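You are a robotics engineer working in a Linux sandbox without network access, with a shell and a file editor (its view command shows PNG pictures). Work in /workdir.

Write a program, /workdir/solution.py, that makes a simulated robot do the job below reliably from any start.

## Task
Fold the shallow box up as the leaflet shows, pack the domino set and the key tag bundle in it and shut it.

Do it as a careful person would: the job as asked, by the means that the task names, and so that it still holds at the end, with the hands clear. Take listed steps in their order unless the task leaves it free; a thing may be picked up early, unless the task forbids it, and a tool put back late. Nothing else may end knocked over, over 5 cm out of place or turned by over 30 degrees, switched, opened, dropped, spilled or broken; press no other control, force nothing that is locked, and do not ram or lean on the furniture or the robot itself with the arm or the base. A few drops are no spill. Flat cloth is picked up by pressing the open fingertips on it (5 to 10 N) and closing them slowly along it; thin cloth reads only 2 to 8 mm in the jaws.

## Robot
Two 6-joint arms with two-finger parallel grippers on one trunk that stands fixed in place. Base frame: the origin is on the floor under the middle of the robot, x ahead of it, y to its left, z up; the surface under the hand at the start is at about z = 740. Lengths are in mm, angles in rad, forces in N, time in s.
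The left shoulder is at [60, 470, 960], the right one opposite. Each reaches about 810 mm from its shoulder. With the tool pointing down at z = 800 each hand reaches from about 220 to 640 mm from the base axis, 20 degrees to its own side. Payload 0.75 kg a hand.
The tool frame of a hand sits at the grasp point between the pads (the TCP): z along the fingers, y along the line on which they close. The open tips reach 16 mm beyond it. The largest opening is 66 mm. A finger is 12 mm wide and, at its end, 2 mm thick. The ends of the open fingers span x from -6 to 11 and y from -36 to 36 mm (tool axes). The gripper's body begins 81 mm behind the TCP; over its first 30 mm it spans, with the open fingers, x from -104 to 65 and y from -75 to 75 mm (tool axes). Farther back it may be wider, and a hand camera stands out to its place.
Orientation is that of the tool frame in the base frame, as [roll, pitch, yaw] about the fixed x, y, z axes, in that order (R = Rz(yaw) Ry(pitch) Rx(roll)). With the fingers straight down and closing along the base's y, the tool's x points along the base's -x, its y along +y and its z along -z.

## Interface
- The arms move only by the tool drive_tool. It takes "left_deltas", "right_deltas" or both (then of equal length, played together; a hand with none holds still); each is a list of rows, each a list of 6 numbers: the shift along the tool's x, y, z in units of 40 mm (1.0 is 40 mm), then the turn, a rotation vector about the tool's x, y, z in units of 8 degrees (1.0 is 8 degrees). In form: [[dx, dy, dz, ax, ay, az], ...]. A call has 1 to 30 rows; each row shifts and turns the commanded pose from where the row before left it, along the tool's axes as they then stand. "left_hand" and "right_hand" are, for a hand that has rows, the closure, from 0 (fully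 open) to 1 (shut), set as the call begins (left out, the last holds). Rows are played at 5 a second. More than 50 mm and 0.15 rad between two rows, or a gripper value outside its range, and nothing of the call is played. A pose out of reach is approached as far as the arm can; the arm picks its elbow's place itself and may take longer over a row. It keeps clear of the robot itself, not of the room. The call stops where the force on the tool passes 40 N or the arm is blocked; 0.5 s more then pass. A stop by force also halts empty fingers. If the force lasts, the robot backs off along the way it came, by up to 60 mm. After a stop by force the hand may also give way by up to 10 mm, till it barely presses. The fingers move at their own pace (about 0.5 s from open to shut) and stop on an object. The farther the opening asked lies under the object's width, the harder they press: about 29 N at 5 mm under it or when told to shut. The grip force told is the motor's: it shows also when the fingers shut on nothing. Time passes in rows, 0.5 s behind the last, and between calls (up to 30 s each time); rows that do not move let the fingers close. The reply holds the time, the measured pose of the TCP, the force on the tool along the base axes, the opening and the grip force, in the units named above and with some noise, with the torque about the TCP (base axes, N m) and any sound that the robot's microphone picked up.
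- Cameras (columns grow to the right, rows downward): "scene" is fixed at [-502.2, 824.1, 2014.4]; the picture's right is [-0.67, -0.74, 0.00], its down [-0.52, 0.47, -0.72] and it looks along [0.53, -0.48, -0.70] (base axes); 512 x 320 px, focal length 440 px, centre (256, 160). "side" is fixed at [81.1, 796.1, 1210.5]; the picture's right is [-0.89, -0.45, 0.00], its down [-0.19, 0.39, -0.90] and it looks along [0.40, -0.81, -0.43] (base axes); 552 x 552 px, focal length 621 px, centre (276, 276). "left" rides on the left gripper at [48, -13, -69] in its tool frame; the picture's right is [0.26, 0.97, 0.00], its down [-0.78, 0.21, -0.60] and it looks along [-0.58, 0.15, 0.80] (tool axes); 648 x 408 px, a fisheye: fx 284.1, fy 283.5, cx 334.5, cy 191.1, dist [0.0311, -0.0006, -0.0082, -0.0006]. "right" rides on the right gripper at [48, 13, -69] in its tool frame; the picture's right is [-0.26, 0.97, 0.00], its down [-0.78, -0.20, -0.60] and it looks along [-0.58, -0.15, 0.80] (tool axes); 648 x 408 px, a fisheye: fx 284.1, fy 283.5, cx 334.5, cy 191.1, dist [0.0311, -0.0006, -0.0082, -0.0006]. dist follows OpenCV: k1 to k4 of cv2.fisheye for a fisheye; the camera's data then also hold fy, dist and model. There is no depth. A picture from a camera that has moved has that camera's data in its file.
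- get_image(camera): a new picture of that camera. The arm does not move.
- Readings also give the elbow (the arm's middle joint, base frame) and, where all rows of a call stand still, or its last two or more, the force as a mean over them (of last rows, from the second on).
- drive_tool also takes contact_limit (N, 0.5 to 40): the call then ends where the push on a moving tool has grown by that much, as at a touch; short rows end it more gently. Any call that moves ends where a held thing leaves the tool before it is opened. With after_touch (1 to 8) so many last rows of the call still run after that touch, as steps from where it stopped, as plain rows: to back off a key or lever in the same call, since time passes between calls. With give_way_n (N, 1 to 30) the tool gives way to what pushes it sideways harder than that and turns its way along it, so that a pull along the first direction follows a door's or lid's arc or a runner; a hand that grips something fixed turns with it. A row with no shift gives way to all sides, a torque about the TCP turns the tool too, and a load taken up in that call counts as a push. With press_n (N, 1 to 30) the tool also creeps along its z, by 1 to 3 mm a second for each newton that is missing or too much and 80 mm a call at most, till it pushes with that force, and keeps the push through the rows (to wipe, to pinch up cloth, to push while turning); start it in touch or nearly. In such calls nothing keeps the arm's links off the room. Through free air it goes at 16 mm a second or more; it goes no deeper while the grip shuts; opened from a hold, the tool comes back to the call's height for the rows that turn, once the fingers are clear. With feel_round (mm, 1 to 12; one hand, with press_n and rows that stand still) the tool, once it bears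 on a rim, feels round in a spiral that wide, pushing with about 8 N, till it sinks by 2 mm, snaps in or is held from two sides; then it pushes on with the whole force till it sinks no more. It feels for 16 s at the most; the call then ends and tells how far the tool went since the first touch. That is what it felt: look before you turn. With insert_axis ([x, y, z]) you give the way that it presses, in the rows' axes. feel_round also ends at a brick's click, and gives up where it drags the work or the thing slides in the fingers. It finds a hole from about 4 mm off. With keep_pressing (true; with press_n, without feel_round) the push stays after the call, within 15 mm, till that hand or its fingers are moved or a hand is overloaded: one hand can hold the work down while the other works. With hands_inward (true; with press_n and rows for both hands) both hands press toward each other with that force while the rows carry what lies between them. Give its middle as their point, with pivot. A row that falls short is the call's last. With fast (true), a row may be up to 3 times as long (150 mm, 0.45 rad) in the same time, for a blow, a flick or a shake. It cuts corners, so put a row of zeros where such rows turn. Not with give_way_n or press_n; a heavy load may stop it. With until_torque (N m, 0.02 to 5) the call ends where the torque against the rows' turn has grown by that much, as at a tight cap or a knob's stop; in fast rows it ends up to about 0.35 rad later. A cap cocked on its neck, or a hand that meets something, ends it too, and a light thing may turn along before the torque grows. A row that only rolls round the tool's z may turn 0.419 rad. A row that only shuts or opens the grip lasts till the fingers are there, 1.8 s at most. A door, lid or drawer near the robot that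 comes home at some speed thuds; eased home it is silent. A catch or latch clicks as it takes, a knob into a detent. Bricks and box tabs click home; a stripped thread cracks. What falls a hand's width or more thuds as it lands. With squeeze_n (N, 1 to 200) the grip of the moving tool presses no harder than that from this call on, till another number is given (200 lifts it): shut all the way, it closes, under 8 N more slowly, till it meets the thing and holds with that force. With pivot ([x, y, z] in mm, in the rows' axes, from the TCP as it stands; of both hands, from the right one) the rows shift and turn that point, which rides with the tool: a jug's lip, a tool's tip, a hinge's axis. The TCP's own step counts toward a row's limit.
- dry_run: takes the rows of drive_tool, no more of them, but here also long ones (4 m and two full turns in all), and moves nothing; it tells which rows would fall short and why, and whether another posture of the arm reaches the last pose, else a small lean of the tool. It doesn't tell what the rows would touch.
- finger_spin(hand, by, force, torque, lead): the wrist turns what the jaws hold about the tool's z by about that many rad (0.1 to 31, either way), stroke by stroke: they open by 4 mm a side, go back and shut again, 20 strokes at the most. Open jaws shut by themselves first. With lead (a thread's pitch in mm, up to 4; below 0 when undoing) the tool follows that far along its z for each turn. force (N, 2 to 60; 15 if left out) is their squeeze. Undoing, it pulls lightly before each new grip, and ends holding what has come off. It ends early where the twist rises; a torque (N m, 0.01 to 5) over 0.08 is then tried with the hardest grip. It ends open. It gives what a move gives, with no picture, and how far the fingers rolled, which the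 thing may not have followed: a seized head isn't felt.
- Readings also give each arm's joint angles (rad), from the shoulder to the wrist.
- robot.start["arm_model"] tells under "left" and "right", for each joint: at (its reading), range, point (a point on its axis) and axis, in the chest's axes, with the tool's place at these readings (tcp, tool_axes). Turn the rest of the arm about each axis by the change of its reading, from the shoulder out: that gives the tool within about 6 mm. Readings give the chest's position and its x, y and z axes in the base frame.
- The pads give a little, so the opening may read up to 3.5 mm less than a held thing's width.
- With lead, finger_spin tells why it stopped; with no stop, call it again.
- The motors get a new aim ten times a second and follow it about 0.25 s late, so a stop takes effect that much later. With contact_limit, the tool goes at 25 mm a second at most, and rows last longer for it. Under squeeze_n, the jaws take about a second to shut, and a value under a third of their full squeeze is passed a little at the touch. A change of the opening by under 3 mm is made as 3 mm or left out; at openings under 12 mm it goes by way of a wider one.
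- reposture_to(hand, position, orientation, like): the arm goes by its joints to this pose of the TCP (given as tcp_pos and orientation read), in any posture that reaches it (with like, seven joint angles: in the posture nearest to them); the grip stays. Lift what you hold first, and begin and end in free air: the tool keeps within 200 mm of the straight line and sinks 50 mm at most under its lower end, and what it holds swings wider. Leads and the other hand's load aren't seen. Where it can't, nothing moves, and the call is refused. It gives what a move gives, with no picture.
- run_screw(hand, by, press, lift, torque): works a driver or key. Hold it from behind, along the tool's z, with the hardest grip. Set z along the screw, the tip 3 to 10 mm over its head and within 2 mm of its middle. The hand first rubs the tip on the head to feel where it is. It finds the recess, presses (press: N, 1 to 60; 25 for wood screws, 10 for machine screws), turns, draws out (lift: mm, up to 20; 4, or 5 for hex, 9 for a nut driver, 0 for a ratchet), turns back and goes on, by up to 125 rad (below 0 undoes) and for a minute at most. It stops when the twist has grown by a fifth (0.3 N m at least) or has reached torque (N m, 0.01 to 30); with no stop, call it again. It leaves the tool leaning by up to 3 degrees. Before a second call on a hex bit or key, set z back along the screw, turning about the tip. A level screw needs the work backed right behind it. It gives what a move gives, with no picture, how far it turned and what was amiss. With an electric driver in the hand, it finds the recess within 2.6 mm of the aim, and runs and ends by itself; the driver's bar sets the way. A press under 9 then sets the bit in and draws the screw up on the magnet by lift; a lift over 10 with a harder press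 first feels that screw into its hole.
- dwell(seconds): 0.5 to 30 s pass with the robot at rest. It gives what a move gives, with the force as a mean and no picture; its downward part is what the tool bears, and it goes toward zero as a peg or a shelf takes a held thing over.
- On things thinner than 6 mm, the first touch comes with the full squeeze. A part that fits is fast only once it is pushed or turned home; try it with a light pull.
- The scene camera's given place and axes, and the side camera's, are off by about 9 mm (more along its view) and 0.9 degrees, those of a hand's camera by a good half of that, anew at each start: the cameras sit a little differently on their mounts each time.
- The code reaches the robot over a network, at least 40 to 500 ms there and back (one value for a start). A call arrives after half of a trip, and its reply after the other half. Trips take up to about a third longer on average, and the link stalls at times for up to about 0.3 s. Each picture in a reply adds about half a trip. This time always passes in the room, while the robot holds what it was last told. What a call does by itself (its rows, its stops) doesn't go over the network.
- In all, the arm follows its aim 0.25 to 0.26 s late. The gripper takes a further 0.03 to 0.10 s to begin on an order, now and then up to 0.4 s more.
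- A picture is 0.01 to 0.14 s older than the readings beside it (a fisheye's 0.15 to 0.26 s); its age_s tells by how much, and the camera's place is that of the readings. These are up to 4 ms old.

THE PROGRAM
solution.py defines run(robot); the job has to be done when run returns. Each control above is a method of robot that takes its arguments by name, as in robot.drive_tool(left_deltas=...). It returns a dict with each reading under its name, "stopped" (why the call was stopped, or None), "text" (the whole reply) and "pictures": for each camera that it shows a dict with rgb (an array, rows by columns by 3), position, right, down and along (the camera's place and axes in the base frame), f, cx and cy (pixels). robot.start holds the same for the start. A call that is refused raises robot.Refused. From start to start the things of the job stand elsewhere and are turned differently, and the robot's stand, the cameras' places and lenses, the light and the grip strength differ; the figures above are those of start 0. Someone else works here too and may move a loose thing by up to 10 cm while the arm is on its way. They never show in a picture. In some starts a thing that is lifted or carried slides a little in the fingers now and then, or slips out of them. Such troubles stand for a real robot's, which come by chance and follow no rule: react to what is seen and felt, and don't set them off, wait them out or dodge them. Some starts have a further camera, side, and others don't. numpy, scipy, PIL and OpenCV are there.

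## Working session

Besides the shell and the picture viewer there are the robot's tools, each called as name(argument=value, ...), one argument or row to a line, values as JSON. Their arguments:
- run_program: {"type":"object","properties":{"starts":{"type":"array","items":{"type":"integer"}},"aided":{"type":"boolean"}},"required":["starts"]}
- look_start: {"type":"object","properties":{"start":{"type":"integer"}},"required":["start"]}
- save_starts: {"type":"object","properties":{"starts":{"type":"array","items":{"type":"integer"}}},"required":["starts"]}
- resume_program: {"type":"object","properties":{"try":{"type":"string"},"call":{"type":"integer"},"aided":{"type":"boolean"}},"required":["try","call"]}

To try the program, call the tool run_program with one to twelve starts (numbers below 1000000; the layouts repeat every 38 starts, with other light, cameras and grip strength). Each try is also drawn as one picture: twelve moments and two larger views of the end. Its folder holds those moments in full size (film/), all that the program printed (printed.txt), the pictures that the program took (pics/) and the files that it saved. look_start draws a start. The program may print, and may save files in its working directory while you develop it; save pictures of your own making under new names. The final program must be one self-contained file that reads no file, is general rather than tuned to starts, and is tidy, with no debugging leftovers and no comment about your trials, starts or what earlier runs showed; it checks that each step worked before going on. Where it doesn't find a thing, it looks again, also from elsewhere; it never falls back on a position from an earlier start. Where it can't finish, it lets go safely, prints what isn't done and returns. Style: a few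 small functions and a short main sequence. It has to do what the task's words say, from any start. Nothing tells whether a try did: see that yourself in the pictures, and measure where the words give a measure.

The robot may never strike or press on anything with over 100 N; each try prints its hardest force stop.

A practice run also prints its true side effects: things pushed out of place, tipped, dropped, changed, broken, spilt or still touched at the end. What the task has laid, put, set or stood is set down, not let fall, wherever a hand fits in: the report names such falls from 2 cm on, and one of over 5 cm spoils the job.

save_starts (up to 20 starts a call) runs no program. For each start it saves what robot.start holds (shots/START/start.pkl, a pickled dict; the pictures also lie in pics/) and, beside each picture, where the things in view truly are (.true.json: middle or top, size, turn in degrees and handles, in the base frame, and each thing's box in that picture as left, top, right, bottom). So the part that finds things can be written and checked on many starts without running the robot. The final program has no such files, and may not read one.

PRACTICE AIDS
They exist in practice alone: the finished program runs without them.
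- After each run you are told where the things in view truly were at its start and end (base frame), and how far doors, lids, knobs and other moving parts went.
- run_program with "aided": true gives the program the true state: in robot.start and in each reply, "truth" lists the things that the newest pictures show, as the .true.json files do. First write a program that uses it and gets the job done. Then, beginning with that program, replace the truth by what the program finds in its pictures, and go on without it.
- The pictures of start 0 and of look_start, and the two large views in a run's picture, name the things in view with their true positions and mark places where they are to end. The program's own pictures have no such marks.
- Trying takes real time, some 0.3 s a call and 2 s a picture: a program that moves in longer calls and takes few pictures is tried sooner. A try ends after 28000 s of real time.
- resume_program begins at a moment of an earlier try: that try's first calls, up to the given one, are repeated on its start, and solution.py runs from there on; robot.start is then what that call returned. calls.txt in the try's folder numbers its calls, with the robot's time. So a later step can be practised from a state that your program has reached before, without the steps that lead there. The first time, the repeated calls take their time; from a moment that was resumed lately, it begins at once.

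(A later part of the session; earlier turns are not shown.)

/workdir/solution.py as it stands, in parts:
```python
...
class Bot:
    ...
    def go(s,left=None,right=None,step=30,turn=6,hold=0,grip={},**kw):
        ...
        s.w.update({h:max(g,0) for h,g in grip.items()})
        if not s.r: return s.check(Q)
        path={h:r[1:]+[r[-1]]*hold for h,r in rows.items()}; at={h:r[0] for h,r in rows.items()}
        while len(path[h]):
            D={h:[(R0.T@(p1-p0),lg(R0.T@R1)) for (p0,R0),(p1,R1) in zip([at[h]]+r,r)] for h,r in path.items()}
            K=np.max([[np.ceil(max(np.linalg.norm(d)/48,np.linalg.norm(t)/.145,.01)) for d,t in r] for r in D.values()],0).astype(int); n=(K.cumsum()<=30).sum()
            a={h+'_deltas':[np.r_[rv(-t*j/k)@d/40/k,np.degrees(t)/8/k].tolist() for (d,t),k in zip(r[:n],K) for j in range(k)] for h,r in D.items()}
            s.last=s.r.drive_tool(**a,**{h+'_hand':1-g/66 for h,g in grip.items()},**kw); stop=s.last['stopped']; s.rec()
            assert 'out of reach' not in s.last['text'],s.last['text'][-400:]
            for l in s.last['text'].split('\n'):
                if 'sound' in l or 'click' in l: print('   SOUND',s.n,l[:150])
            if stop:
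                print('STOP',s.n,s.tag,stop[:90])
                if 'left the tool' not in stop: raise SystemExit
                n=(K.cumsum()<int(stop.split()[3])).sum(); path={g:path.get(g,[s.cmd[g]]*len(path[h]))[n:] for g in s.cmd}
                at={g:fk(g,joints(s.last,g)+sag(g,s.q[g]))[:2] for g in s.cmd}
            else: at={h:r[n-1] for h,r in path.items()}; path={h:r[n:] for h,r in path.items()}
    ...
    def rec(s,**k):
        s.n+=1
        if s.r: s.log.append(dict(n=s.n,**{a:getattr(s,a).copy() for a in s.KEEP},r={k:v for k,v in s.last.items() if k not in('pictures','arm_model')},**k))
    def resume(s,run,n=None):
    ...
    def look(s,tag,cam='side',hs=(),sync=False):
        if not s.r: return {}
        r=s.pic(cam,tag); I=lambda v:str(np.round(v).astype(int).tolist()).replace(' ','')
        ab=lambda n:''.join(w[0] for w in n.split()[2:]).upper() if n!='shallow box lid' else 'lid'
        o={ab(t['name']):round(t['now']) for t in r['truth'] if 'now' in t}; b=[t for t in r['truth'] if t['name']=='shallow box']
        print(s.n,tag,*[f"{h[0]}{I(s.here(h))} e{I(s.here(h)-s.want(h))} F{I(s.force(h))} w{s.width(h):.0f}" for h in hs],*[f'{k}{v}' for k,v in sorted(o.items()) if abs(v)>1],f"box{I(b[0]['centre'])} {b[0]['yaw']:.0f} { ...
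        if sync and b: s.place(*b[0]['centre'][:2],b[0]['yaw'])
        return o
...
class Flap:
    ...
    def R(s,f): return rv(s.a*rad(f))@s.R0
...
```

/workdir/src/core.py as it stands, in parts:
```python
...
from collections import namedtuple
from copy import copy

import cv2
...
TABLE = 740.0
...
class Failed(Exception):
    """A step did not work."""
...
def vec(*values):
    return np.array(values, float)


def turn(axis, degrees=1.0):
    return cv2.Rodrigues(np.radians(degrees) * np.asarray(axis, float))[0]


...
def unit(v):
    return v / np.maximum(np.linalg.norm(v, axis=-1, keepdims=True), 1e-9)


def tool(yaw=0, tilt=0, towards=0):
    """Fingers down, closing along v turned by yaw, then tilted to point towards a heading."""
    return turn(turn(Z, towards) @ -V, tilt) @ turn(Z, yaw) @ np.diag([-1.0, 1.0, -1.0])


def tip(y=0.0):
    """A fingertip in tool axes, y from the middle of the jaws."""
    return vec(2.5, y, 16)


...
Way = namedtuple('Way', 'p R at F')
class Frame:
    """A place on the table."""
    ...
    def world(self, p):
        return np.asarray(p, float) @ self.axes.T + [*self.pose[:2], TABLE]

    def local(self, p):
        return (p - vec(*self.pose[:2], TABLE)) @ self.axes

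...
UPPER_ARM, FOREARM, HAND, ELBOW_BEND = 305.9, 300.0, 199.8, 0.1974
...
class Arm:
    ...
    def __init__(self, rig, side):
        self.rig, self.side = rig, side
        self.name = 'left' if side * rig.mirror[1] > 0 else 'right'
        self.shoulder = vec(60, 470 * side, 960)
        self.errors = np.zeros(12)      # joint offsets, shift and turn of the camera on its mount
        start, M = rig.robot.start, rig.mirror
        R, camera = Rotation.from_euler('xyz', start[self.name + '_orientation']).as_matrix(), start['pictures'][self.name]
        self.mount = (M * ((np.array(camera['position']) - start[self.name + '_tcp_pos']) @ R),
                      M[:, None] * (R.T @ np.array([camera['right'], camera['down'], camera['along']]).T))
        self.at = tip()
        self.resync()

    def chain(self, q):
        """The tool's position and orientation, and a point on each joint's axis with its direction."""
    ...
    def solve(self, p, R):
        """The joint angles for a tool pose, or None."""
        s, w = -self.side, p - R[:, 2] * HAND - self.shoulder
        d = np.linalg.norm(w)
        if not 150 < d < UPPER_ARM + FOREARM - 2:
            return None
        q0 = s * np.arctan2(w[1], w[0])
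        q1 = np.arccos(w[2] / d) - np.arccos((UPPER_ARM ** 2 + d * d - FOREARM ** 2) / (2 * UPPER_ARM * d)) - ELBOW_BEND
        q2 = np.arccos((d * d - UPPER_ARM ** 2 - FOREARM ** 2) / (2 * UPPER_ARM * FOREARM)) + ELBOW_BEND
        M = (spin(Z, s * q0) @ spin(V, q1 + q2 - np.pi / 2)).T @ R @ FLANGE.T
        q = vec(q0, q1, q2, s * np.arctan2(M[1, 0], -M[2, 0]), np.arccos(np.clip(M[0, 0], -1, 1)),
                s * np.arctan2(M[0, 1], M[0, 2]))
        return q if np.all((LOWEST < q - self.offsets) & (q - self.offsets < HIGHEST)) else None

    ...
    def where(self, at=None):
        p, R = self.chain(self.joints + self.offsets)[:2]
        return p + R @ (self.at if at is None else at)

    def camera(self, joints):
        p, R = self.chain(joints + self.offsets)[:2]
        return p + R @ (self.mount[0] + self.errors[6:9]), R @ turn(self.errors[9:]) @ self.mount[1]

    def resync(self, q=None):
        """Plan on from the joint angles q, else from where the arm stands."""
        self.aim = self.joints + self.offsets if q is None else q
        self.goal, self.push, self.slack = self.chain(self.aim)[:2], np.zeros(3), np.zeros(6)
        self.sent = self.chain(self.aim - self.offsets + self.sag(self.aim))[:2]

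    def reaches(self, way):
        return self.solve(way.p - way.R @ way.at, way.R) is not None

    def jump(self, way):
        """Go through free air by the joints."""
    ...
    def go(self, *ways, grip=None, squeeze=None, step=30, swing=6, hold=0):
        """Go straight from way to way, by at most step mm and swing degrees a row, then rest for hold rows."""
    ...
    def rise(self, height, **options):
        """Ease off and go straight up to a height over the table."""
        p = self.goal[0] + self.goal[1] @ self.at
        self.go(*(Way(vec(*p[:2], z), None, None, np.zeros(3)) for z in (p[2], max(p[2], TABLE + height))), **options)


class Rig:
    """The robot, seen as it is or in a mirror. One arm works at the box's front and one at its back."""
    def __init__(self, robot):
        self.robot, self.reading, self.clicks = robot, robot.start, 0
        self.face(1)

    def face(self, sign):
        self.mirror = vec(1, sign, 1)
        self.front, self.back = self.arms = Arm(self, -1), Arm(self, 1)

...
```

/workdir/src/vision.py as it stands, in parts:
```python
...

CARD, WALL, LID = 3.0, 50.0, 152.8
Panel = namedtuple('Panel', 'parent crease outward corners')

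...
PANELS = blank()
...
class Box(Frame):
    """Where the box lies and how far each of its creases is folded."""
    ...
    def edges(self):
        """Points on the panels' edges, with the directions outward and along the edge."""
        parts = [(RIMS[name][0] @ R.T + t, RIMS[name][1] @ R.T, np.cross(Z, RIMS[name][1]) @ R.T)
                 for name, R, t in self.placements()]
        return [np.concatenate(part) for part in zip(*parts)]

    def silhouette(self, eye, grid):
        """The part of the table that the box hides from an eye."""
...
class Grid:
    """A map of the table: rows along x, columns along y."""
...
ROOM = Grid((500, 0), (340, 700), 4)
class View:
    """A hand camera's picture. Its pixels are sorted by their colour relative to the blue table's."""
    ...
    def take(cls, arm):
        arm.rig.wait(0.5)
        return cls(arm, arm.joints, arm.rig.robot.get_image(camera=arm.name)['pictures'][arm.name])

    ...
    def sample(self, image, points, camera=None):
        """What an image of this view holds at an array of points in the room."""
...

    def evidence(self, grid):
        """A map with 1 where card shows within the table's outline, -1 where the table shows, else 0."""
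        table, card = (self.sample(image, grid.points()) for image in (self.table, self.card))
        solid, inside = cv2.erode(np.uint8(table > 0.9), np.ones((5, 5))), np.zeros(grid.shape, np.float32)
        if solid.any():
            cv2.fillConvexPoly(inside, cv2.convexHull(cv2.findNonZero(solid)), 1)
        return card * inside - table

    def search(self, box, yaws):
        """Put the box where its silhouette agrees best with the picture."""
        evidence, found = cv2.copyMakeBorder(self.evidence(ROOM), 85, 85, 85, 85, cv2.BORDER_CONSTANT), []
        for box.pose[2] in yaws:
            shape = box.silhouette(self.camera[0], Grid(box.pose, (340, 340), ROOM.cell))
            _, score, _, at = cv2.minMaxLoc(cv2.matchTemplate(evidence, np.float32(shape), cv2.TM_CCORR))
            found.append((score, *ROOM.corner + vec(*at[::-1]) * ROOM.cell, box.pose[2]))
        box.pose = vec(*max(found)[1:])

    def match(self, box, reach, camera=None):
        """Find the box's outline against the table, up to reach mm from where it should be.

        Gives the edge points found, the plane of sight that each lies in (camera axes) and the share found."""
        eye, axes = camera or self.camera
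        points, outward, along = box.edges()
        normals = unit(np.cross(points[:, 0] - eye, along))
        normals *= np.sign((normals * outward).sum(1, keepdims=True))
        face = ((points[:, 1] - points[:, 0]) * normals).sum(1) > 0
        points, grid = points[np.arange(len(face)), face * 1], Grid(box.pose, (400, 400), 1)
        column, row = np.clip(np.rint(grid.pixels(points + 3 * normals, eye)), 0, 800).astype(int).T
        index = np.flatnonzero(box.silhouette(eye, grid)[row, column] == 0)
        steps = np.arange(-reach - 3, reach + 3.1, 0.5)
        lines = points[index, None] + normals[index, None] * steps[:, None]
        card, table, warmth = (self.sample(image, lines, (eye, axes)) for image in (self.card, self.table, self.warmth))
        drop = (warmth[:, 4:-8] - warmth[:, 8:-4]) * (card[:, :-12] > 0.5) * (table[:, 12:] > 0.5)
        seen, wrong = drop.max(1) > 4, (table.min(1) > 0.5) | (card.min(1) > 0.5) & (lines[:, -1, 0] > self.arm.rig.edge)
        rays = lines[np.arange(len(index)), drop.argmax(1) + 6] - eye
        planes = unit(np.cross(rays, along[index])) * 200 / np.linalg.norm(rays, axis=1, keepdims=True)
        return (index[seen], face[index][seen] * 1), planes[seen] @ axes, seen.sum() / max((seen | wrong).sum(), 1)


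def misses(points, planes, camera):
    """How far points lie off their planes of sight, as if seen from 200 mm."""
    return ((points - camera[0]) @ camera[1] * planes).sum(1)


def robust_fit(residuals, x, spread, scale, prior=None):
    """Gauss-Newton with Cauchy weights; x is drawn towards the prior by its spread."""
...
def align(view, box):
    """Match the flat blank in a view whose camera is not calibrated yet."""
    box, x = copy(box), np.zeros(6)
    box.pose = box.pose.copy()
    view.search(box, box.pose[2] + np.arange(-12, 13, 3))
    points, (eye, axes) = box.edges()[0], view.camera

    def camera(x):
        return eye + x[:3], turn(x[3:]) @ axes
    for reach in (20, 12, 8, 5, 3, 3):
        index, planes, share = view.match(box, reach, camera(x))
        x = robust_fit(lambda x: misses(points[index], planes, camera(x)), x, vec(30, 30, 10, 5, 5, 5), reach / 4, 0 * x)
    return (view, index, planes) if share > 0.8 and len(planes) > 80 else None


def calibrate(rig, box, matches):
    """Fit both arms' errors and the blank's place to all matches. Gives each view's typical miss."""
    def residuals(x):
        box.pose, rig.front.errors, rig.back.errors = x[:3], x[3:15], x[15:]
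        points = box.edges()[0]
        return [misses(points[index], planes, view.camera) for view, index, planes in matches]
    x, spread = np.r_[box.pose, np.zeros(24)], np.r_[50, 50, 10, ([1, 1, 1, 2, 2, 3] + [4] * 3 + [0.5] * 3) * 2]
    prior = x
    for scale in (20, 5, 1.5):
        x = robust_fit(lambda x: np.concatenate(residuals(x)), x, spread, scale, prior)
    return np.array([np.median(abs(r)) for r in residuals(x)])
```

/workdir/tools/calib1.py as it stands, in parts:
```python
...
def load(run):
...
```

```bash
cd /workdir
python - <<'E'
s=open('src/core.py').read()
s=s.replace("""        self.shoulder = vec(60, 470 * side, 960)
        self.errors = np.zeros(12)      # joint offsets, shift and turn of the camera on its mount
""","""        self.shoulder = vec(60, 470 * side, 960)
        self.errors = np.zeros(15)      # joint offsets, the camera's shift and turn on its mount, the shoulder's shift
""")
s=s.replace("""        p, R = self.chain(self.joints + self.offsets)[:2]
        return p + R @ (self.at if at is None else at)
""","""        p, R = self.chain(self.joints + self.offsets)[:2]
        return p + R @ (self.at if at is None else at) + self.errors[12:]
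""")
s=s.replace("return p + R @ (self.mount[0] + self.errors[6:9]), R @ turn(self.errors[9:]) @ self.mount[1]","return p + R @ (self.mount[0] + self.errors[6:9]) + self.errors[12:], R @ turn(self.errors[9:12]) @ self.mount[1]")
s=s.replace("s, w = -self.side, p - R[:, 2] * HAND - self.shoulder","s, w = -self.side, p - R[:, 2] * HAND - self.shoulder - self.errors[12:]")
s=s.replace("""        self.goal, self.push, self.slack = self.chain(self.aim)[:2], np.zeros(3), np.zeros(6)
""","""        p, R = self.chain(self.aim)[:2]
        self.goal, self.push, self.slack = (p + self.errors[12:], R), np.zeros(3), np.zeros(6)
""")
s=s.replace("""        return self.solve(way.p - way.R @ way.at, way.R) is not None
""","""        p = way.p - way.R @ way.at
        return all(self.solve(p + margin * unit(p - self.shoulder), way.R) is not None for margin in (0, 12))
""")
s=s.replace("""        self.robot, self.reading, self.clicks = robot, robot.start, 0
""","""        self.robot, self.reading, self.clicks = robot, robot.start, 0
        self.edge, self.views = 380, []      # x of the table's front edge, and the pictures that map the table
""")
open('src/core.py','w').write(s)
s=open('src/vision.py').read()
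s=s.replace("x[:3], x[3:15], x[15:]","x[:3], x[3:18], x[18:]").replace("x, spread = np.r_[box.pose, np.zeros(24)], np.r_[50, 50, 10, ([1, 1, 1, 2, 2, 3] + [4] * 3 + [0.5] * 3) * 2]\n    prior = x","x = prior = np.r_[box.pose, np.zeros(30)]\n    spread = np.r_[50, 50, 10, ([1, 1, 1, 2, 2, 3] + [4] * 3 + [0.5] * 3 + [1.5] * 3) * 2]")
s=s.replace("    box, x = copy(box), np.zeros(6)\n    box.pose = box.pose.copy()\n","    box, x = Box(*box.pose), np.zeros(6)\n")
s=s.replace("""    def match(self, box, reach""","""    def scan(self, box, name):
        \"\"\"Set a crease to the angle that agrees best with the picture, else leave it as expected.\"\"\"
        grid, expected, scores = Grid(box.pose, (260, 380), 2), box.angles[name], {}
        evidence = self.evidence(grid)
        for box.angles[name] in (expected, *range(-45 if 'ear' in name[0] else 0, 140, 5)):
            angle = box.angles[name]
            scores[angle] = (box.silhouette(self.camera[0], grid) * evidence).sum() - 0.6 * abs(angle - expected)
        box.angles[name] = max(scores, key=scores.get)

    def fit(self, box, changed):
        \"\"\"Fit the box's place and angles to its outline. Tells whether they agree.\"\"\"
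        names = [name for name in PANELS if name in changed or box.angles[name]]

        def residuals(x):
            box.pose = x[:3]
            box.angles.update(zip(names, x[3:]))
            return misses(box.edges()[0][index], planes, camera)
        x = prior = np.r_[box.pose, [box.angles[name] for name in names]]
        camera, spread = self.camera, np.r_[30, 30, 10, [12 if name in changed else 1.5 for name in names]]
        for reach in (14, 8, 4, 3):
            index, planes, share = self.match(box, reach)
            x = robust_fit(residuals, x, spread, reach / 4, prior)
            residuals(x)
        return share > 0.75 and len(planes) > 50

    def find(self, name, floor=0):
        \"\"\"The place of a thing to be packed, its u along its length, or None.\"\"\"
        (length, width, height), grid = THINGS[name], Grid((500, 0), (280, 680), 2)
        levels = (height,) if name == 'key tag bundle' else (2, height)
        mask = np.all([self.sample(self.colours[name], grid.points(floor + z)) > 0.5 for z in levels], 0)
        mask = cv2.morphologyEx(np.uint8(mask), cv2.MORPH_CLOSE, np.ones((5, 5))) * self.table_outline(grid)
        mask = cv2.morphologyEx(mask, cv2.MORPH_OPEN, np.ones((7, 7)))
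        points = grid.points()[..., :2]
        middle = points.reshape(-1, 2)[cv2.GaussianBlur(np.float32(mask), (0, 0), 15).argmax()]
        points = points[(mask > 0) & (np.linalg.norm(points - middle, axis=2) < 90)]
        if len(points) < 200:
            return None
        centre, sides, yaw = cv2.minAreaRect(np.float32(points))
        if abs(max(sides) - length) < 14 and abs(min(sides) - width) < 12:
            return Frame(*centre, (yaw + 90 * (sides[0] > sides[1])) % 180 - 90)

    def match(self, box, reach""")
s=s.replace(s[s.index("    def evidence(self, grid):"):s.index("    def search(self")],"""    def table_outline(self, grid):
        solid = cv2.erode(np.uint8(self.sample(self.table, grid.points()) > 0.9), np.ones((3, 3)), iterations=2)
        return cv2.fillConvexPoly(solid, cv2.convexHull(cv2.findNonZero(solid)), 1) if solid.any() else solid

    def evidence(self, grid):
        \"\"\"A map with 1 where card shows within the table's outline, -1 where the table shows, else 0.\"\"\"
        table, card = (self.sample(image, grid.points()) for image in (self.table, self.card))
        return card * self.table_outline(grid) - table

""")
s=s.replace("CARD, WALL, LID = 3.0, 50.0, 152.8\n","CARD = 3.0\nTHINGS = {'domino set': (110, 45, 26), 'key tag bundle': (100, 40, 25)}\n")
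open('src/vision.py','w').write(s)
s=open('src/core.py').read().replace("from copy import copy\n",""); open('src/core.py','w').write(s)
E
cat > src/look.py <<'E'
# ---------------------------------------------------------------- finding things

WORLD = Frame()


def rest(arm):
    """Take a hand out of the way, high over its own end of the table."""
    arm.rise(120)
    arm.jump(WORLD.way((310, 400 * arm.side, 250), tool(), tip()))


def vantage(arm, target, R, distance):
    """The hand's place from which its camera sees a point clear of the fingers."""
    return Way(target - R @ (distance * vec(-0.3, 0.1 * arm.side, 0.95)), R, arm.mount[0], np.zeros(3))


def look_from(arm, way):
    arm.jump(way)
    return View.take(arm)


def find_blank(rig):
    """Find the blank roughly, and mirror the world if its lid lies on the right."""
    for arm in rig.arms:
        arm.go(grip=0, squeeze=200)
        rest(arm)
    for side, y in ((0, -40), (1, 40), (0, -200), (1, 200)):
        arm, box = rig.arms[side], Box()
        view = look_from(arm, WORLD.way((290, y, 290), tool(), tip()))
        rest(arm)
        view.search(box, range(-180, 180, 5))
        if align(view, box):
            if abs(box.pose[2]) > 90:
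                rig.face(-rig.mirror[1])
                box.pose = vec(box.pose[0], -box.pose[1], (-box.pose[2]) % 360 - 180)
            return box
    raise Failed('the blank was not found')


def survey(rig):
    """Calibrate both arms and their cameras on the flat blank, and map the table."""
    postures = ((0, 0, 0), (0, 35, -90), (-80, 0, 0), (-80, 35, 90), (0, 35, 90), (40, 40, 20), (90, 35, 0),
                (90, 0, 0), (90, 25, 180), (165, 20, 0))
    for distance in (250, 280, 230):
        box, matches, rig.views = find_blank(rig), [], []
        for arm in rig.arms:
            s, target = -arm.side, vec(410, 120 * arm.side + box.world((0, 70, 0))[1] / 2, TABLE)
            ways = [vantage(arm, target, tool(s * yaw, tilt, s * towards), distance) for yaw, tilt, towards in postures]
            views = [look_from(arm, way) for way in ways if arm.reaches(way)]
            matches += filter(None, (align(view, box) for view in views))
            rest(arm)
            rig.views += [*views, View.take(arm)]
        if all(sum(view.arm is arm for view, _, _ in matches) >= 6 for arm in rig.arms):
            if calibrate(rig, box, matches).max() < 1.5:
                rig.edge = ROOM.points()[(table_map(rig).sum(1) > 60).argmax(), 0, 0]
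                for arm in rig.arms:
                    arm.resync()
                return box
    raise Failed('the cameras could not be calibrated on the blank')


def table_map(rig):
    return np.any([view.sample(view.table, ROOM.points()) > 0.9 for view in rig.views], 0)


def locate(arm, box, expect={}):
    """Measure where the box lies and how far the creases in `expect` have been folded."""
    arm.rise(110)
    pose, angles = box.pose, {**box.angles, **expect}
    v = -50 if arm is arm.rig.front else 235
    for u, shift, z in ((-60, 0, 140), (-70, 40, 220), (-30, -30, 180)):
        view = look_from(arm, WORLD.way(vec(*box.world((u, v + shift * arm.side, 0))[:2], z), tool(), tip()))
        for moved in (False, True):
            box.pose, box.angles = pose.copy(), dict(angles)
            if moved:
                view.search(box, pose[2] + np.arange(-40, 41, 4))
            for name in expect:
                view.scan(box, name)
            if view.fit(box, expect):
                return
    box.pose, box.angles = pose, angles
    raise Failed('the box was not found as expected')


def find_thing(arm, name, near=None):
    """Look for a thing where it was last seen, then all over this arm's half of the table."""
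    spots = [(430, 380), (560, 330), (430, 150), (600, 480)]
    for x, y in ([near.pose[:2] * (1, arm.side)] if near else []) + spots:
        target = vec(x, y * arm.side, TABLE)
        ways = (vantage(arm, target, tool(0, tilt), 300) for tilt in (0, 15, 30))
        way = next(filter(arm.reaches, ways), None)
        place = way and look_from(arm, way).find(name)
        if place:
            return place
    raise Failed(f'the {name} was not found')


E
cat > src/main.py <<'E'
E
cat > src/dev.py <<'E'


# ================================================================ DEV HARNESS (not in the final program)
import os, pickle, time, traceback
np.set_printoptions(suppress=True, linewidth=220, formatter={'float': lambda v: f'{v:.1f}'.rstrip('0').rstrip('.')})
I = lambda v: str(np.round(v).astype(int).tolist()).replace(' ', '')
AB = lambda n: ''.join(w[0] for w in n.split()[2:]).upper() if n != 'shallow box lid' else 'lid'
class Spy:
    def __init__(s, robot): s.r = robot; s.start = robot.start; s.Refused = robot.Refused; s.log = []; s.n = 0; s.truth = robot.start.get('truth'); s.rig = None
    def __getattr__(s, name):
        def f(**k):
            s.n += 1
            try: r = getattr(s.r, name)(**k)
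            except s.r.Refused as e: print(s.n, 'REFUSED', name, str(e)[:150]); s.n -= 1; raise
            e = dict(n=s.n, f=name, r={a: b for a, b in r.items() if a not in ('arm_model', 'pictures')})
            if name == 'get_image':
                e['pic'] = r['pictures'][k['camera']]; e['cam'] = k['camera']; s.truth = r.get('truth')
            else:
                if r['stopped']: print(s.n, 'STOP', r['stopped'][:100])
                if 'out of reach' in r['text']: print(s.n, 'SHORT', r['text'][-200:])
                for l in r['text'].split('\n'):
                    if l.startswith('heard'): print(s.n, l)
            if s.rig: e['arms'] = {a.name: dict(goal=a.goal, at=a.at, push=a.push, errors=a.errors, side=a.side) for a in s.rig.arms}
            if STATE.get('box'): e['box'] = (STATE['box'].pose.copy(), dict(STATE['box'].angles))
            s.log.append(e); return r
        return f
STATE = {}
def truth_text():
    spy = STATE['spy']; T = spy.truth
    if not T: return ''
    m = spy.rig.mirror[1]; b = [t for t in T if t['name'] == 'shallow box']; out = ''
    if b and STATE.get('box'):
        p = vec(b[0]['centre'][0], b[0]['centre'][1] * m, b[0]['yaw'] if m > 0 else 180 - b[0]['yaw']); d = STATE['box'].pose - p; d[2] = (d[2] + 180) % 360 - 180
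        out = f"d{d - STATE.setdefault('bias', d)}"
    return out + ' ' + ' '.join(f"{AB(t['name'])}{round(t['now'])}" for t in sorted(T, key=lambda t: AB(t['name'])) if abs(t.get('now', 0)) > 1.5)
def dbg(tag, *arms, cam=None):
    spy = STATE.get('spy')
    if not spy: return
    spy.get_image(camera=cam or ('side' if 'side' in spy.start0['pictures'] else 'scene')); spy.log[-1]['tag'] = tag; box = STATE['box']
    print(spy.n, tag, *[f"{a.name[0]}{I(box.local(a.where()))} e{I(box.local(a.where()) - box.local(a.goal[0] + a.goal[1] @ a.at))} F{I(a.force @ box.axes)} w{a.width:.0f}" for a in arms], truth_text())
SN = lambda n: n if isinstance(n, str) else ''.join(w[0] for w in n[0].split()) + '+-'[n[1] < 0]
_locate, _calibrate = locate, calibrate
def locate(arm, box, expect={}, **k):
    STATE['box'] = box
    try: _locate(arm, box, expect, **k)
    finally:
        if 'spy' in STATE: print(STATE['spy'].n, 'at', box.pose, *[f'{SN(n)}={box.angles[n]:.0f}' for n in expect], '|', truth_text())
def calibrate(rig, box, matches):
    e = _calibrate(rig, box, matches); STATE['box'] = box
    print('cal', len(matches), 'of', len(rig.views) - 2, 'miss', round(np.median(e), 2), round(e.max(), 2), box.pose, rig.front.errors[:6], rig.back.errors[:6]); return e
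def run(robot):
    spy = STATE['spy'] = Spy(robot); spy.start0 = robot.start; first, box = 0, None
    if DEV.get('resume'):
        d, n = DEV['resume']; first, rig, box, STATE['bias'], spy.start0 = pickle.load(open(f'/workdir/runs/{d}/state{n}.pkl', 'rb')); rig.robot = spy; spy.n = n; spy.start = spy.start0; STATE['box'] = box
    else: rig = Rig(spy)
    spy.rig = rig; t0 = time.time()
    try:
        if box is None: box = survey(rig); print('edge', rig.edge, 'flip', rig.mirror[1]); truth_text()
        for i, step in list(enumerate(STEPS))[first:]:
            rig.robot = None; views = rig.views
            if i > 0: rig.views = []
            pickle.dump((i, rig, box, STATE.get('bias', 0), spy.start0), open(f'state{spy.n}.pkl', 'wb')); rig.robot = spy; rig.views = views
            if step.__name__ == DEV.get('stop'): break
            print('==', step.__name__, spy.n); step(rig, box)
        else: print('ALL DONE')
    except Failed as e: print('FAILED', spy.n, e); dbg('failed', *rig.arms) if STATE.get('box') else 0
    except Exception: print(traceback.format_exc()[-700:])
    finally: pickle.dump(dict(log=spy.log, start=spy.start0, mirror=rig.mirror), open('log.pkl', 'wb')); print('real', round(time.time() - t0))
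E
cat > tools/build.sh <<'E'
#!/bin/bash
# tools/build.sh            -> final program;  tools/build.sh "dict(...)" -> with harness
cd /workdir
if [ -z "$1" ]; then cat src/core.py src/vision.py src/look.py src/skills.py src/main.py | grep -v '^ *dbg(' > solution.py
else (cat src/core.py src/vision.py src/look.py src/skills.py src/main.py; echo "DEV = $1"; cat src/dev.py) > solution.py; fi
python -c "import ast;ast.parse(open('solution.py').read())"
E
chmod +x tools/build.sh; echo "" > src/skills.py
cat > src/main.py <<'E'
def probe(rig, box):
    for name in THINGS:
        arm = rig.arms[int((name == 'domino set') == (rig.mirror[1] < 0))]
        p = find_thing(arm, name); t = [t for t in STATE['spy'].truth if t['name'] == name]
        print(name, p.pose, t and (t[0]['centre'], t[0]['yaw'])); rest(arm)
STEPS = [probe]
E
tools/build.sh "dict()"
```

```text
(no output)
```

run_program(
  starts=[0,12,16,30],
  aided=true,
)

```text
start 0: the program ran to its end; ended at 83 s after 70 calls; force stops 0; side effects: none; picture: runs/058_start0/film.png
truly, at the start (base frame, mm): shallow box middle [425.0, 19.0, 741.0], turned -1.0 degrees; domino set middle [440.0, -317.0, 753.0], turned -164.0 degrees; shallow box inside top [425.0, 21.0, 743.0], turned -1.0 degrees; key tag bundle middle [505.0, 373.0, 752.0], turned 163.0 degrees; shallow box left front ear middle [321.0, -86.0, 741.0], turned to -0.0 degrees (shut 90.0, open 0.0); shallow box front wall middle [423.0, -87.0, 741.0], turned to -0.0 degrees (shut 90.0, open 0.0); shallow box wall top middle [422.0, -116.0, 741.0], turned to -0.0 degrees (shut 90.0, open 0.0); shallow box inner wall middle [421.0, -144.0, 741.0], turned to 0.0 degrees (shut 90.0, open 0.0); shallow box left side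 middle [323.0, 22.0, 741.0], turned to -0.0 degrees (shut 90.0, open 0.0); shallow box right front ear middle [524.0, -90.0, 741.0], turned to -0.0 degrees (shut 90.0, open 0.0); shallow box left back ear middle [326.0, 128.0, 741.0], turned to 0.0 degrees (shut 90.0, open 0.0); shallow box right side middle [527.0, 17.0, 741.0], turned to -0.0 degrees (shut 90.0, open 0.0); shallow box back wall middle [427.0, 126.0, 741.0], turned to -0.0 degrees (shut 90.0, open 0.0); shallow box left lid wing middle [339.0, 233.0, 741.0], turned to 0.0 degrees (shut 90.0, open 0.0); shallow box lid middle [430.0, 228.0, 741.0], turned to 0.0 degrees (shut 90.0, open 0.0); shallow box right back ear middle [529.0, 123.0, 741.0], turned to 0.0 degrees (shut 90.0, open 0.0)
truly, at the end (base frame, mm): shallow box middle [425.0, 19.0, 741.0], turned -1.0 degrees; domino set middle [440.0, -317.0, 753.0], turned -164.0 degrees; shallow box inside top [425.0, 21.0, 743.0], turned -1.0 degrees; key tag bundle middle [505.0, 373.0, 752.0], turned 163.0 degrees; shallow box lid flap middle [432.0, 324.0, 741.0], turned to 0.0 degrees (shut 90.0, open 0.0); shallow box left lid wing middle [339.0, 233.0, 741.0], turned to 0.0 degrees (shut 90.0, open 0.0); shallow box lid middle [430.0, 228.0, 741.0], turned to 0.0 degrees (shut 90.0, open 0.0); shallow box right lid wing middle [521.0, 229.0, 741.0], turned to 0.0 degrees (shut 90.0, open 0.0); shallow box left back ear middle [326.0, 128.0, 741.0], turned to 0.0 degrees (shut 90.0, open 0.0); shallow box inner wall middle [421.0, -144.0, 741.0], turned to 0.0 degrees (shut 90.0, open 0.0); shallow box back wall middle [427.0, 126.0, 741.0], turned to -0.0 degrees (shut 90.0, open 0.0); shallow box wall top middle [422.0, -116.0, 741.0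], turned to -0.0 degrees (shut 90.0, open 0.0); shallow box left front ear middle [321.0, -86.0, 741.0], turned to -0.0 degrees (shut 90.0, open 0.0); shallow box front wall middle [423.0, -87.0, 741.0], turned to -0.0 degrees (shut 90.0, open 0.0); shallow box right back ear middle [529.0, 123.0, 741.0], turned to 0.0 degrees (shut 90.0, open 0.0)
truly, parts that move: shallow box left front ear turns from 90 (shut) to 0 (open) degrees: -0 at the start, -0 to -0 on the way, -0 at the end; shallow box front wall turns from 90 (shut) to 0 (open) degrees: -0 at the start, -0 to -0 on the way, -0 at the end; shallow box wall top turns from 90 (shut) to 0 (open) degrees: -0 at the start, -0 to -0 on the way, -0 at the end; shallow box inner wall turns from 90 (shut) to 0 (open) degrees: 0 at the start, 0 to 0 on the way, 0 at the end; shallow box left side turns from 90 (shut) to 0 (open) degrees: -0 at the start, -0 to -0 on the way, -0 at the end; shallow box right front ear turns from 90 (shut) to 0 (open) degrees: -0 at the start, -0 to -0 on the way, -0 at the end; shallow box left back ear turns from 90 (shut) to 0 (open) degrees: 0 at the start, 0 to 0 on the way, 0 at the end; shallow box right side turns from 90 (shut) to 0 (open) degrees: -0 at the start, -0 to -0 on the way, -0 at the end
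cal 15 of 17 miss 0.18 0.37 [426.6 21 -0.9] [0.1 0.1 -0.3 0.6 -0.9 -2.8] [-0 -0.4 0.2 -1 0.3 -2.4]
edge 308.0 flip 1.0
Traceback (most recent call last):
  File "solution.py", line 694, in run
    pickle.dump((i, rig, box, STATE.get('bias', 0), spy.start0), open(f'state{spy.n}.pkl', 'wb')); rig.robot = spy; rig.views = views
    ~~~~~~~~~~~^^^^^^^^^^^^^^^^^^^^^^^^^^^^^^^^^^^^^^^^^^^^^^^^^^^^^^^^^^^^^^^^^^^^^^^^^^^^^^^^^^
_pickle.PicklingError: Can't pickle <class '<run_path>.Rig'>: import of module '<run_path>' failed

real 58

start 12: the program ran to its end; ended at 271 s after 204 calls; force stops 0; side effects: none; picture: runs/058_start12/film.png
truly, at the start (base frame, mm): shallow box middle [455.0, 91.0, 741.0], turned 139.0 degrees; domino set middle [597.0, -294.0, 753.0], turned -140.0 degrees; shallow box inside top [454.0, 90.0, 743.0], turned 139.0 degrees; key tag bundle middle [428.0, 387.0, 752.0], turned -150.0 degrees; shallow box lid middle [319.0, -67.0, 741.0], turned to -0.0 degrees (shut 90.0, open 0.0); shallow box right front ear middle [448.0, 239.0, 741.0], turned to -0.0 degrees (shut 90.0, open 0.0); shallow box left lid wing middle [387.0, -129.0, 741.0], turned to 0.0 degrees (shut 90.0, open 0.0); shallow box back wall middle [385.0, 10.0, 741.0], turned to -0.0 degrees (shut 90.0, open 0.0); shallow box lid flap middle [256.0, -141.0, 741.0], turned to -0.0 degrees (shut 90.0, open 0.0); shallow box right lid wing middle [248.0, -10.0, 741.0], turned to 0.0 degrees (shut 90.0, open 0.0); shallow box left back ear middle [463.0, -56.0, 741.0], turned to 0.0 degrees (shut 90.0, open 0.0); shallow box right side middle [378.0, 157.0, 741.0], turned to 0.0 degrees (shut 90.0, open 0.0); shallow box right back ear middle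 [309.0, 76.0, 741.0], turned to 0.0 degrees (shut 90.0, open 0.0); shallow box front wall middle [524.0, 172.0, 741.0], turned to -0.0 degrees (shut 90.0, open 0.0); shallow box wall top middle [543.0, 194.0, 741.0], turned to -0.0 degrees (shut 90.0, open 0.0); shallow box inner wall middle [561.0, 215.0, 741.0], turned to 0.0 degrees (shut 90.0, open 0.0)
truly, at the end (base frame, mm): shallow box middle [455.0, 91.0, 741.0], turned 139.0 degrees; domino set middle [597.0, -294.0, 753.0], turned -140.0 degrees; shallow box inside top [454.0, 90.0, 743.0], turned 139.0 degrees; key tag bundle middle [428.0, 387.0, 752.0], turned -150.0 degrees; shallow box right front ear middle [448.0, 239.0, 741.0], turned to -0.0 degrees (shut 90.0, open 0.0); shallow box right side middle [378.0, 157.0, 741.0], turned to 0.0 degrees (shut 90.0, open 0.0); shallow box lid flap middle [256.0, -141.0, 741.0], turned to -0.0 degrees (shut 90.0, open 0.0); shallow box left lid wing middle [387.0, -129.0, 741.0], turned to 0.0 degrees (shut 90.0, open 0.0); shallow box wall top middle [543.0, 194.0, 741.0], turned to -0.0 degrees (shut 90.0, open 0.0); shallow box inner wall middle [561.0, 215.0, 741.0], turned to 0.0 degrees (shut 90.0, open 0.0); shallow box front wall middle [524.0, 172.0, 741.0], turned to -0.0 degrees (shut 90.0, open 0.0); shallow box right back ear middle [309.0, 76.0, 741.0], turned to 0.0 degrees (shut 90.0, open 0.0); shallow box lid middle [319.0, -67.0, 741.0], turned to -0.0 degrees (shut 90.0, open 0.0)
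truly, parts that move: shallow box lid turns from 90 (shut) to 0 (open) degrees: -0 at the start, -0 to -0 on the way, -0 at the end; shallow box right front ear turns from 90 (shut) to 0 (open) degrees: -0 at the start, -0 to -0 on the way, -0 at the end; shallow box left lid wing turns from 90 (shut) to 0 (open) degrees: 0 at the start, 0 to 0 on the way, 0 at the end; shallow box back wall turns from 90 (shut) to 0 (open) degrees: -0 at the start, -0 to -0 on the way, -0 at the end; shallow box lid flap turns from 90 (shut) to 0 (open) degrees: -0 at the start, -0 to -0 on the way, -0 at the end; shallow box right lid wing turns from 90 (shut) to 0 (open) degrees: 0 at the start, 0 to 0 on the way, 0 at the end; shallow box left back ear turns from 90 (shut) to 0 (open) degrees: 0 at the start, 0 to 0 on the way, 0 at the end; shallow box right side turns from 90 (shut) to 0 (open) degrees: 0 at the start, 0 to 0 on the way, 0 at the end
FAILED 204 the cameras could not be calibrated on the blank
real 176

start 16: the program ran to its end; ended at 148 s after 140 calls; force stops 0; side effects: none; picture: runs/058_start16/film.png
truly, at the start (base frame, mm): shallow box middle [497.0, -24.0, 741.0], turned 9.0 degrees; domino set middle [695.0, -352.0, 753.0], turned 124.0 degrees; shallow box inside top [497.0, -23.0, 743.0], turned 9.0 degrees; key tag bundle middle [613.0, 325.0, 752.0], turned -62.0 degrees; shallow box left lid wing middle [373.0, 170.0, 741.0], turned to 0.0 degrees (shut 90.0, open 0.0); shallow box lid middle [464.0, 181.0, 741.0], turned to 0.0 degrees (shut 90.0, open 0.0); shallow box lid flap middle [448.0, 277.0, 741.0], turned to 0.0 degrees (shut 90.0, open 0.0); shallow box left back ear middle [380.0, 64.0, 741.0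], turned to 0.0 degrees (shut 90.0, open 0.0); shallow box back wall middle [480.0, 81.0, 741.0], turned to -0.0 degrees (shut 90.0, open 0.0); shallow box right lid wing middle [553.0, 199.0, 741.0], turned to 0.0 degrees (shut 90.0, open 0.0); shallow box right back ear middle [580.0, 97.0, 741.0], turned to 0.0 degrees (shut 90.0, open 0.0); shallow box left side middle [397.0, -41.0, 741.0], turned to -0.0 degrees (shut 90.0, open 0.0); shallow box right side middle [598.0, -8.0, 741.0], turned to -0.0 degrees (shut 90.0, open 0.0); shallow box left front ear middle [414.0, -147.0, 741.0], turned to -0.0 degrees (shut 90.0, open 0.0); shallow box front wall middle [514.0, -130.0, 741.0], turned to -0.0 degrees (shut 90.0, open 0.0)
truly, at the end (base frame, mm): shallow box middle [497.0, -24.0, 741.0], turned 9.0 degrees; domino set middle [695.0, -352.0, 753.0], turned 124.0 degrees; shallow box inside top [497.0, -23.0, 743.0], turned 9.0 degrees; key tag bundle middle [613.0, 325.0, 752.0], turned -62.0 degrees; shallow box lid flap middle [448.0, 277.0, 741.0], turned to 0.0 degrees (shut 90.0, open 0.0); shallow box left lid wing middle [373.0, 170.0, 741.0], turned to 0.0 degrees (shut 90.0, open 0.0); shallow box lid middle [464.0, 181.0, 741.0], turned to 0.0 degrees (shut 90.0, open 0.0); shallow box left front ear middle [414.0, -147.0, 741.0], turned to -0.0 degrees (shut 90.0, open 0.0); shallow box inner wall middle [524.0, -185.0, 741.0], turned to 0.0 degrees (shut 90.0, open 0.0); shallow box right lid wing middle [553.0, 199.0, 741.0], turned to 0.0 degrees (shut 90.0, open 0.0); shallow box wall top middle [519.0, -158.0, 741.0], turned to -0.0 degrees (shut 90.0, open 0.0); shallow box front wall middle [514.0, -130.0, 741.0], turned to -0.0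 degrees (shut 90.0, open 0.0); shallow box left back ear middle [380.0, 64.0, 741.0], turned to 0.0 degrees (shut 90.0, open 0.0); shallow box back wall middle [480.0, 81.0, 741.0], turned to -0.0 degrees (shut 90.0, open 0.0)
truly, parts that move: shallow box left lid wing turns from 90 (shut) to 0 (open) degrees: 0 at the start, 0 to 0 on the way, 0 at the end; shallow box lid turns from 90 (shut) to 0 (open) degrees: 0 at the start, 0 to 0 on the way, 0 at the end; shallow box lid flap turns from 90 (shut) to 0 (open) degrees: 0 at the start, 0 to 0 on the way, 0 at the end; shallow box left back ear turns from 90 (shut) to 0 (open) degrees: 0 at the start, 0 to 0 on the way, 0 at the end; shallow box back wall turns from 90 (shut) to 0 (open) degrees: -0 at the start, -0 to -0 on the way, -0 at the end; shallow box right lid wing turns from 90 (shut) to 0 (open) degrees: 0 at the start, 0 to 0 on the way, 0 at the end; shallow box right back ear turns from 90 (shut) to 0 (open) degrees: 0 at the start, 0 to 0 on the way, 0 at the end; shallow box left side turns from 90 (shut) to 0 (open) degrees: -0 at the start, -0 to -0 on the way, -0 at the end
cal 15 of 17 miss 0.25 0.45 [492.8 -26.4 9.3] [1.3 0.4 -0.1 -4.4 1.3 -0.7] [-0.5 -0.7 0.5 1.9 1.1 0.6]
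edge 352.0 flip 1.0
Traceback (most recent call last):
  File "solution.py", line 694, in run
    pickle.dump((i, rig, box, STATE.get('bias', 0), spy.start0), open(f'state{spy.n}.pkl', 'wb')); rig.robot = spy; rig.views = views
    ~~~~~~~~~~~^^^^^^^^^^^^^^^^^^^^^^^^^^^^^^^^^^^^^^^^^^^^^^^^^^^^^^^^^^^^^^^^^^^^^^^^^^^^^^^^^^
_pickle.PicklingError: Can't pickle <class '<run_path>.Rig'>: import of module '<run_path>' failed

real 103

start 30: the program ran to its end; ended at 237 s after 210 calls; force stops 0; side effects: none; picture: runs/058_start30/film.png
truly, at the start (base frame, mm): shallow box middle [379.0, 109.0, 741.0], turned 14.0 degrees; domino set middle [459.0, -354.0, 753.0], turned -67.0 degrees; shallow box inside top [379.0, 111.0, 743.0], turned 14.0 degrees; key tag bundle middle [595.0, 472.0, 752.0], turned 115.0 degrees; shallow box left front ear middle [307.0, -20.0, 741.0], turned to -0.0 degrees (shut 90.0, open 0.0); shallow box inner wall middle [419.0, -49.0, 741.0], turned to -0.0 degrees (shut 90.0, open 0.0); shallow box wall top middle [413.0, -22.0, 741.0], turned to -0.0 degrees (shut 90.0, open 0.0); shallow box front wall middle [405.0, 6.0, 741.0], turned to -0.0 degrees (shut 90.0, open 0.0); shallow box left side middle [281.0, 84.0, 741.0], turned to -0.0 degrees (shut 90.0, open 0.0); shallow box right front ear middle [504.0, 30.0, 741.0], turned to -0.0 degrees (shut 90.0, open 0.0); shallow box right lid wing middle [415.0, 337.0, 741.0], turned to 0.0 degrees (shut 90.0, open 0.0); shallow box right back ear middle [451.0, 237.0, 741.0], turned to 0.0 degrees (shut 90.0, open 0.0); shallow box lid middle [328.0, 311.0, 741.0], turned to -0.0 degrees (shut 90.0, open 0.0); shallow box back wall middle [353.0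, 213.0, 741.0], turned to -0.0 degrees (shut 90.0, open 0.0); shallow box right side middle [478.0, 134.0, 741.0], turned to -0.0 degrees (shut 90.0, open 0.0); shallow box lid flap middle [304.0, 405.0, 741.0], turned to 0.0 degrees (shut 90.0, open 0.0)
truly, at the end (base frame, mm): shallow box middle [379.0, 109.0, 741.0], turned 14.0 degrees; domino set middle [459.0, -354.0, 753.0], turned -67.0 degrees; shallow box inside top [379.0, 111.0, 743.0], turned 14.0 degrees; key tag bundle middle [595.0, 472.0, 752.0], turned 115.0 degrees; shallow box lid flap middle [304.0, 405.0, 741.0], turned to 0.0 degrees (shut 90.0, open 0.0); shallow box lid middle [328.0, 311.0, 741.0], turned to -0.0 degrees (shut 90.0, open 0.0); shallow box right lid wing middle [415.0, 337.0, 741.0], turned to 0.0 degrees (shut 90.0, open 0.0); shallow box left lid wing middle [238.0, 292.0, 741.0], turned to 0.0 degrees (shut 90.0, open 0.0); shallow box back wall middle [353.0, 213.0, 741.0], turned to -0.0 degrees (shut 90.0, open 0.0); shallow box right back ear middle [451.0, 237.0, 741.0], turned to 0.0 degrees (shut 90.0, open 0.0); shallow box left back ear middle [254.0, 187.0, 741.0], turned to 0.0 degrees (shut 90.0, open 0.0); shallow box right side middle [478.0, 134.0, 741.0], turned to -0.0 degrees (shut 90.0, open 0.0); shallow box left side middle [281.0, 84.0, 741.0], turned to -0.0 degrees (shut 90.0, open 0.0)
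truly, parts that move: shallow box left front ear turns from 90 (shut) to 0 (open) degrees: -0 at the start, -0 to -0 on the way, -0 at the end; shallow box inner wall turns from 90 (shut) to 0 (open) degrees: -0 at the start, -0 to -0 on the way, -0 at the end; shallow box wall top turns from 90 (shut) to 0 (open) degrees: -0 at the start, -0 to -0 on the way, -0 at the end; shallow box front wall turns from 90 (shut) to 0 (open) degrees: -0 at the start, -0 to -0 on the way, -0 at the end; shallow box left side turns from 90 (shut) to 0 (open) degrees: -0 at the start, -0 to -0 on the way, -0 at the end; shallow box right front ear turns from 90 (shut) to 0 (open) degrees: -0 at the start, -0 to -0 on the way, -0 at the end; shallow box right lid wing turns from 90 (shut) to 0 (open) degrees: 0 at the start, 0 to 0 on the way, 0 at the end; shallow box right back ear turns from 90 (shut) to 0 (open) degrees: 0 at the start, 0 to 0 on the way, 0 at the end
FAILED 210 the cameras could not be calibrated on the blank
real 163
```

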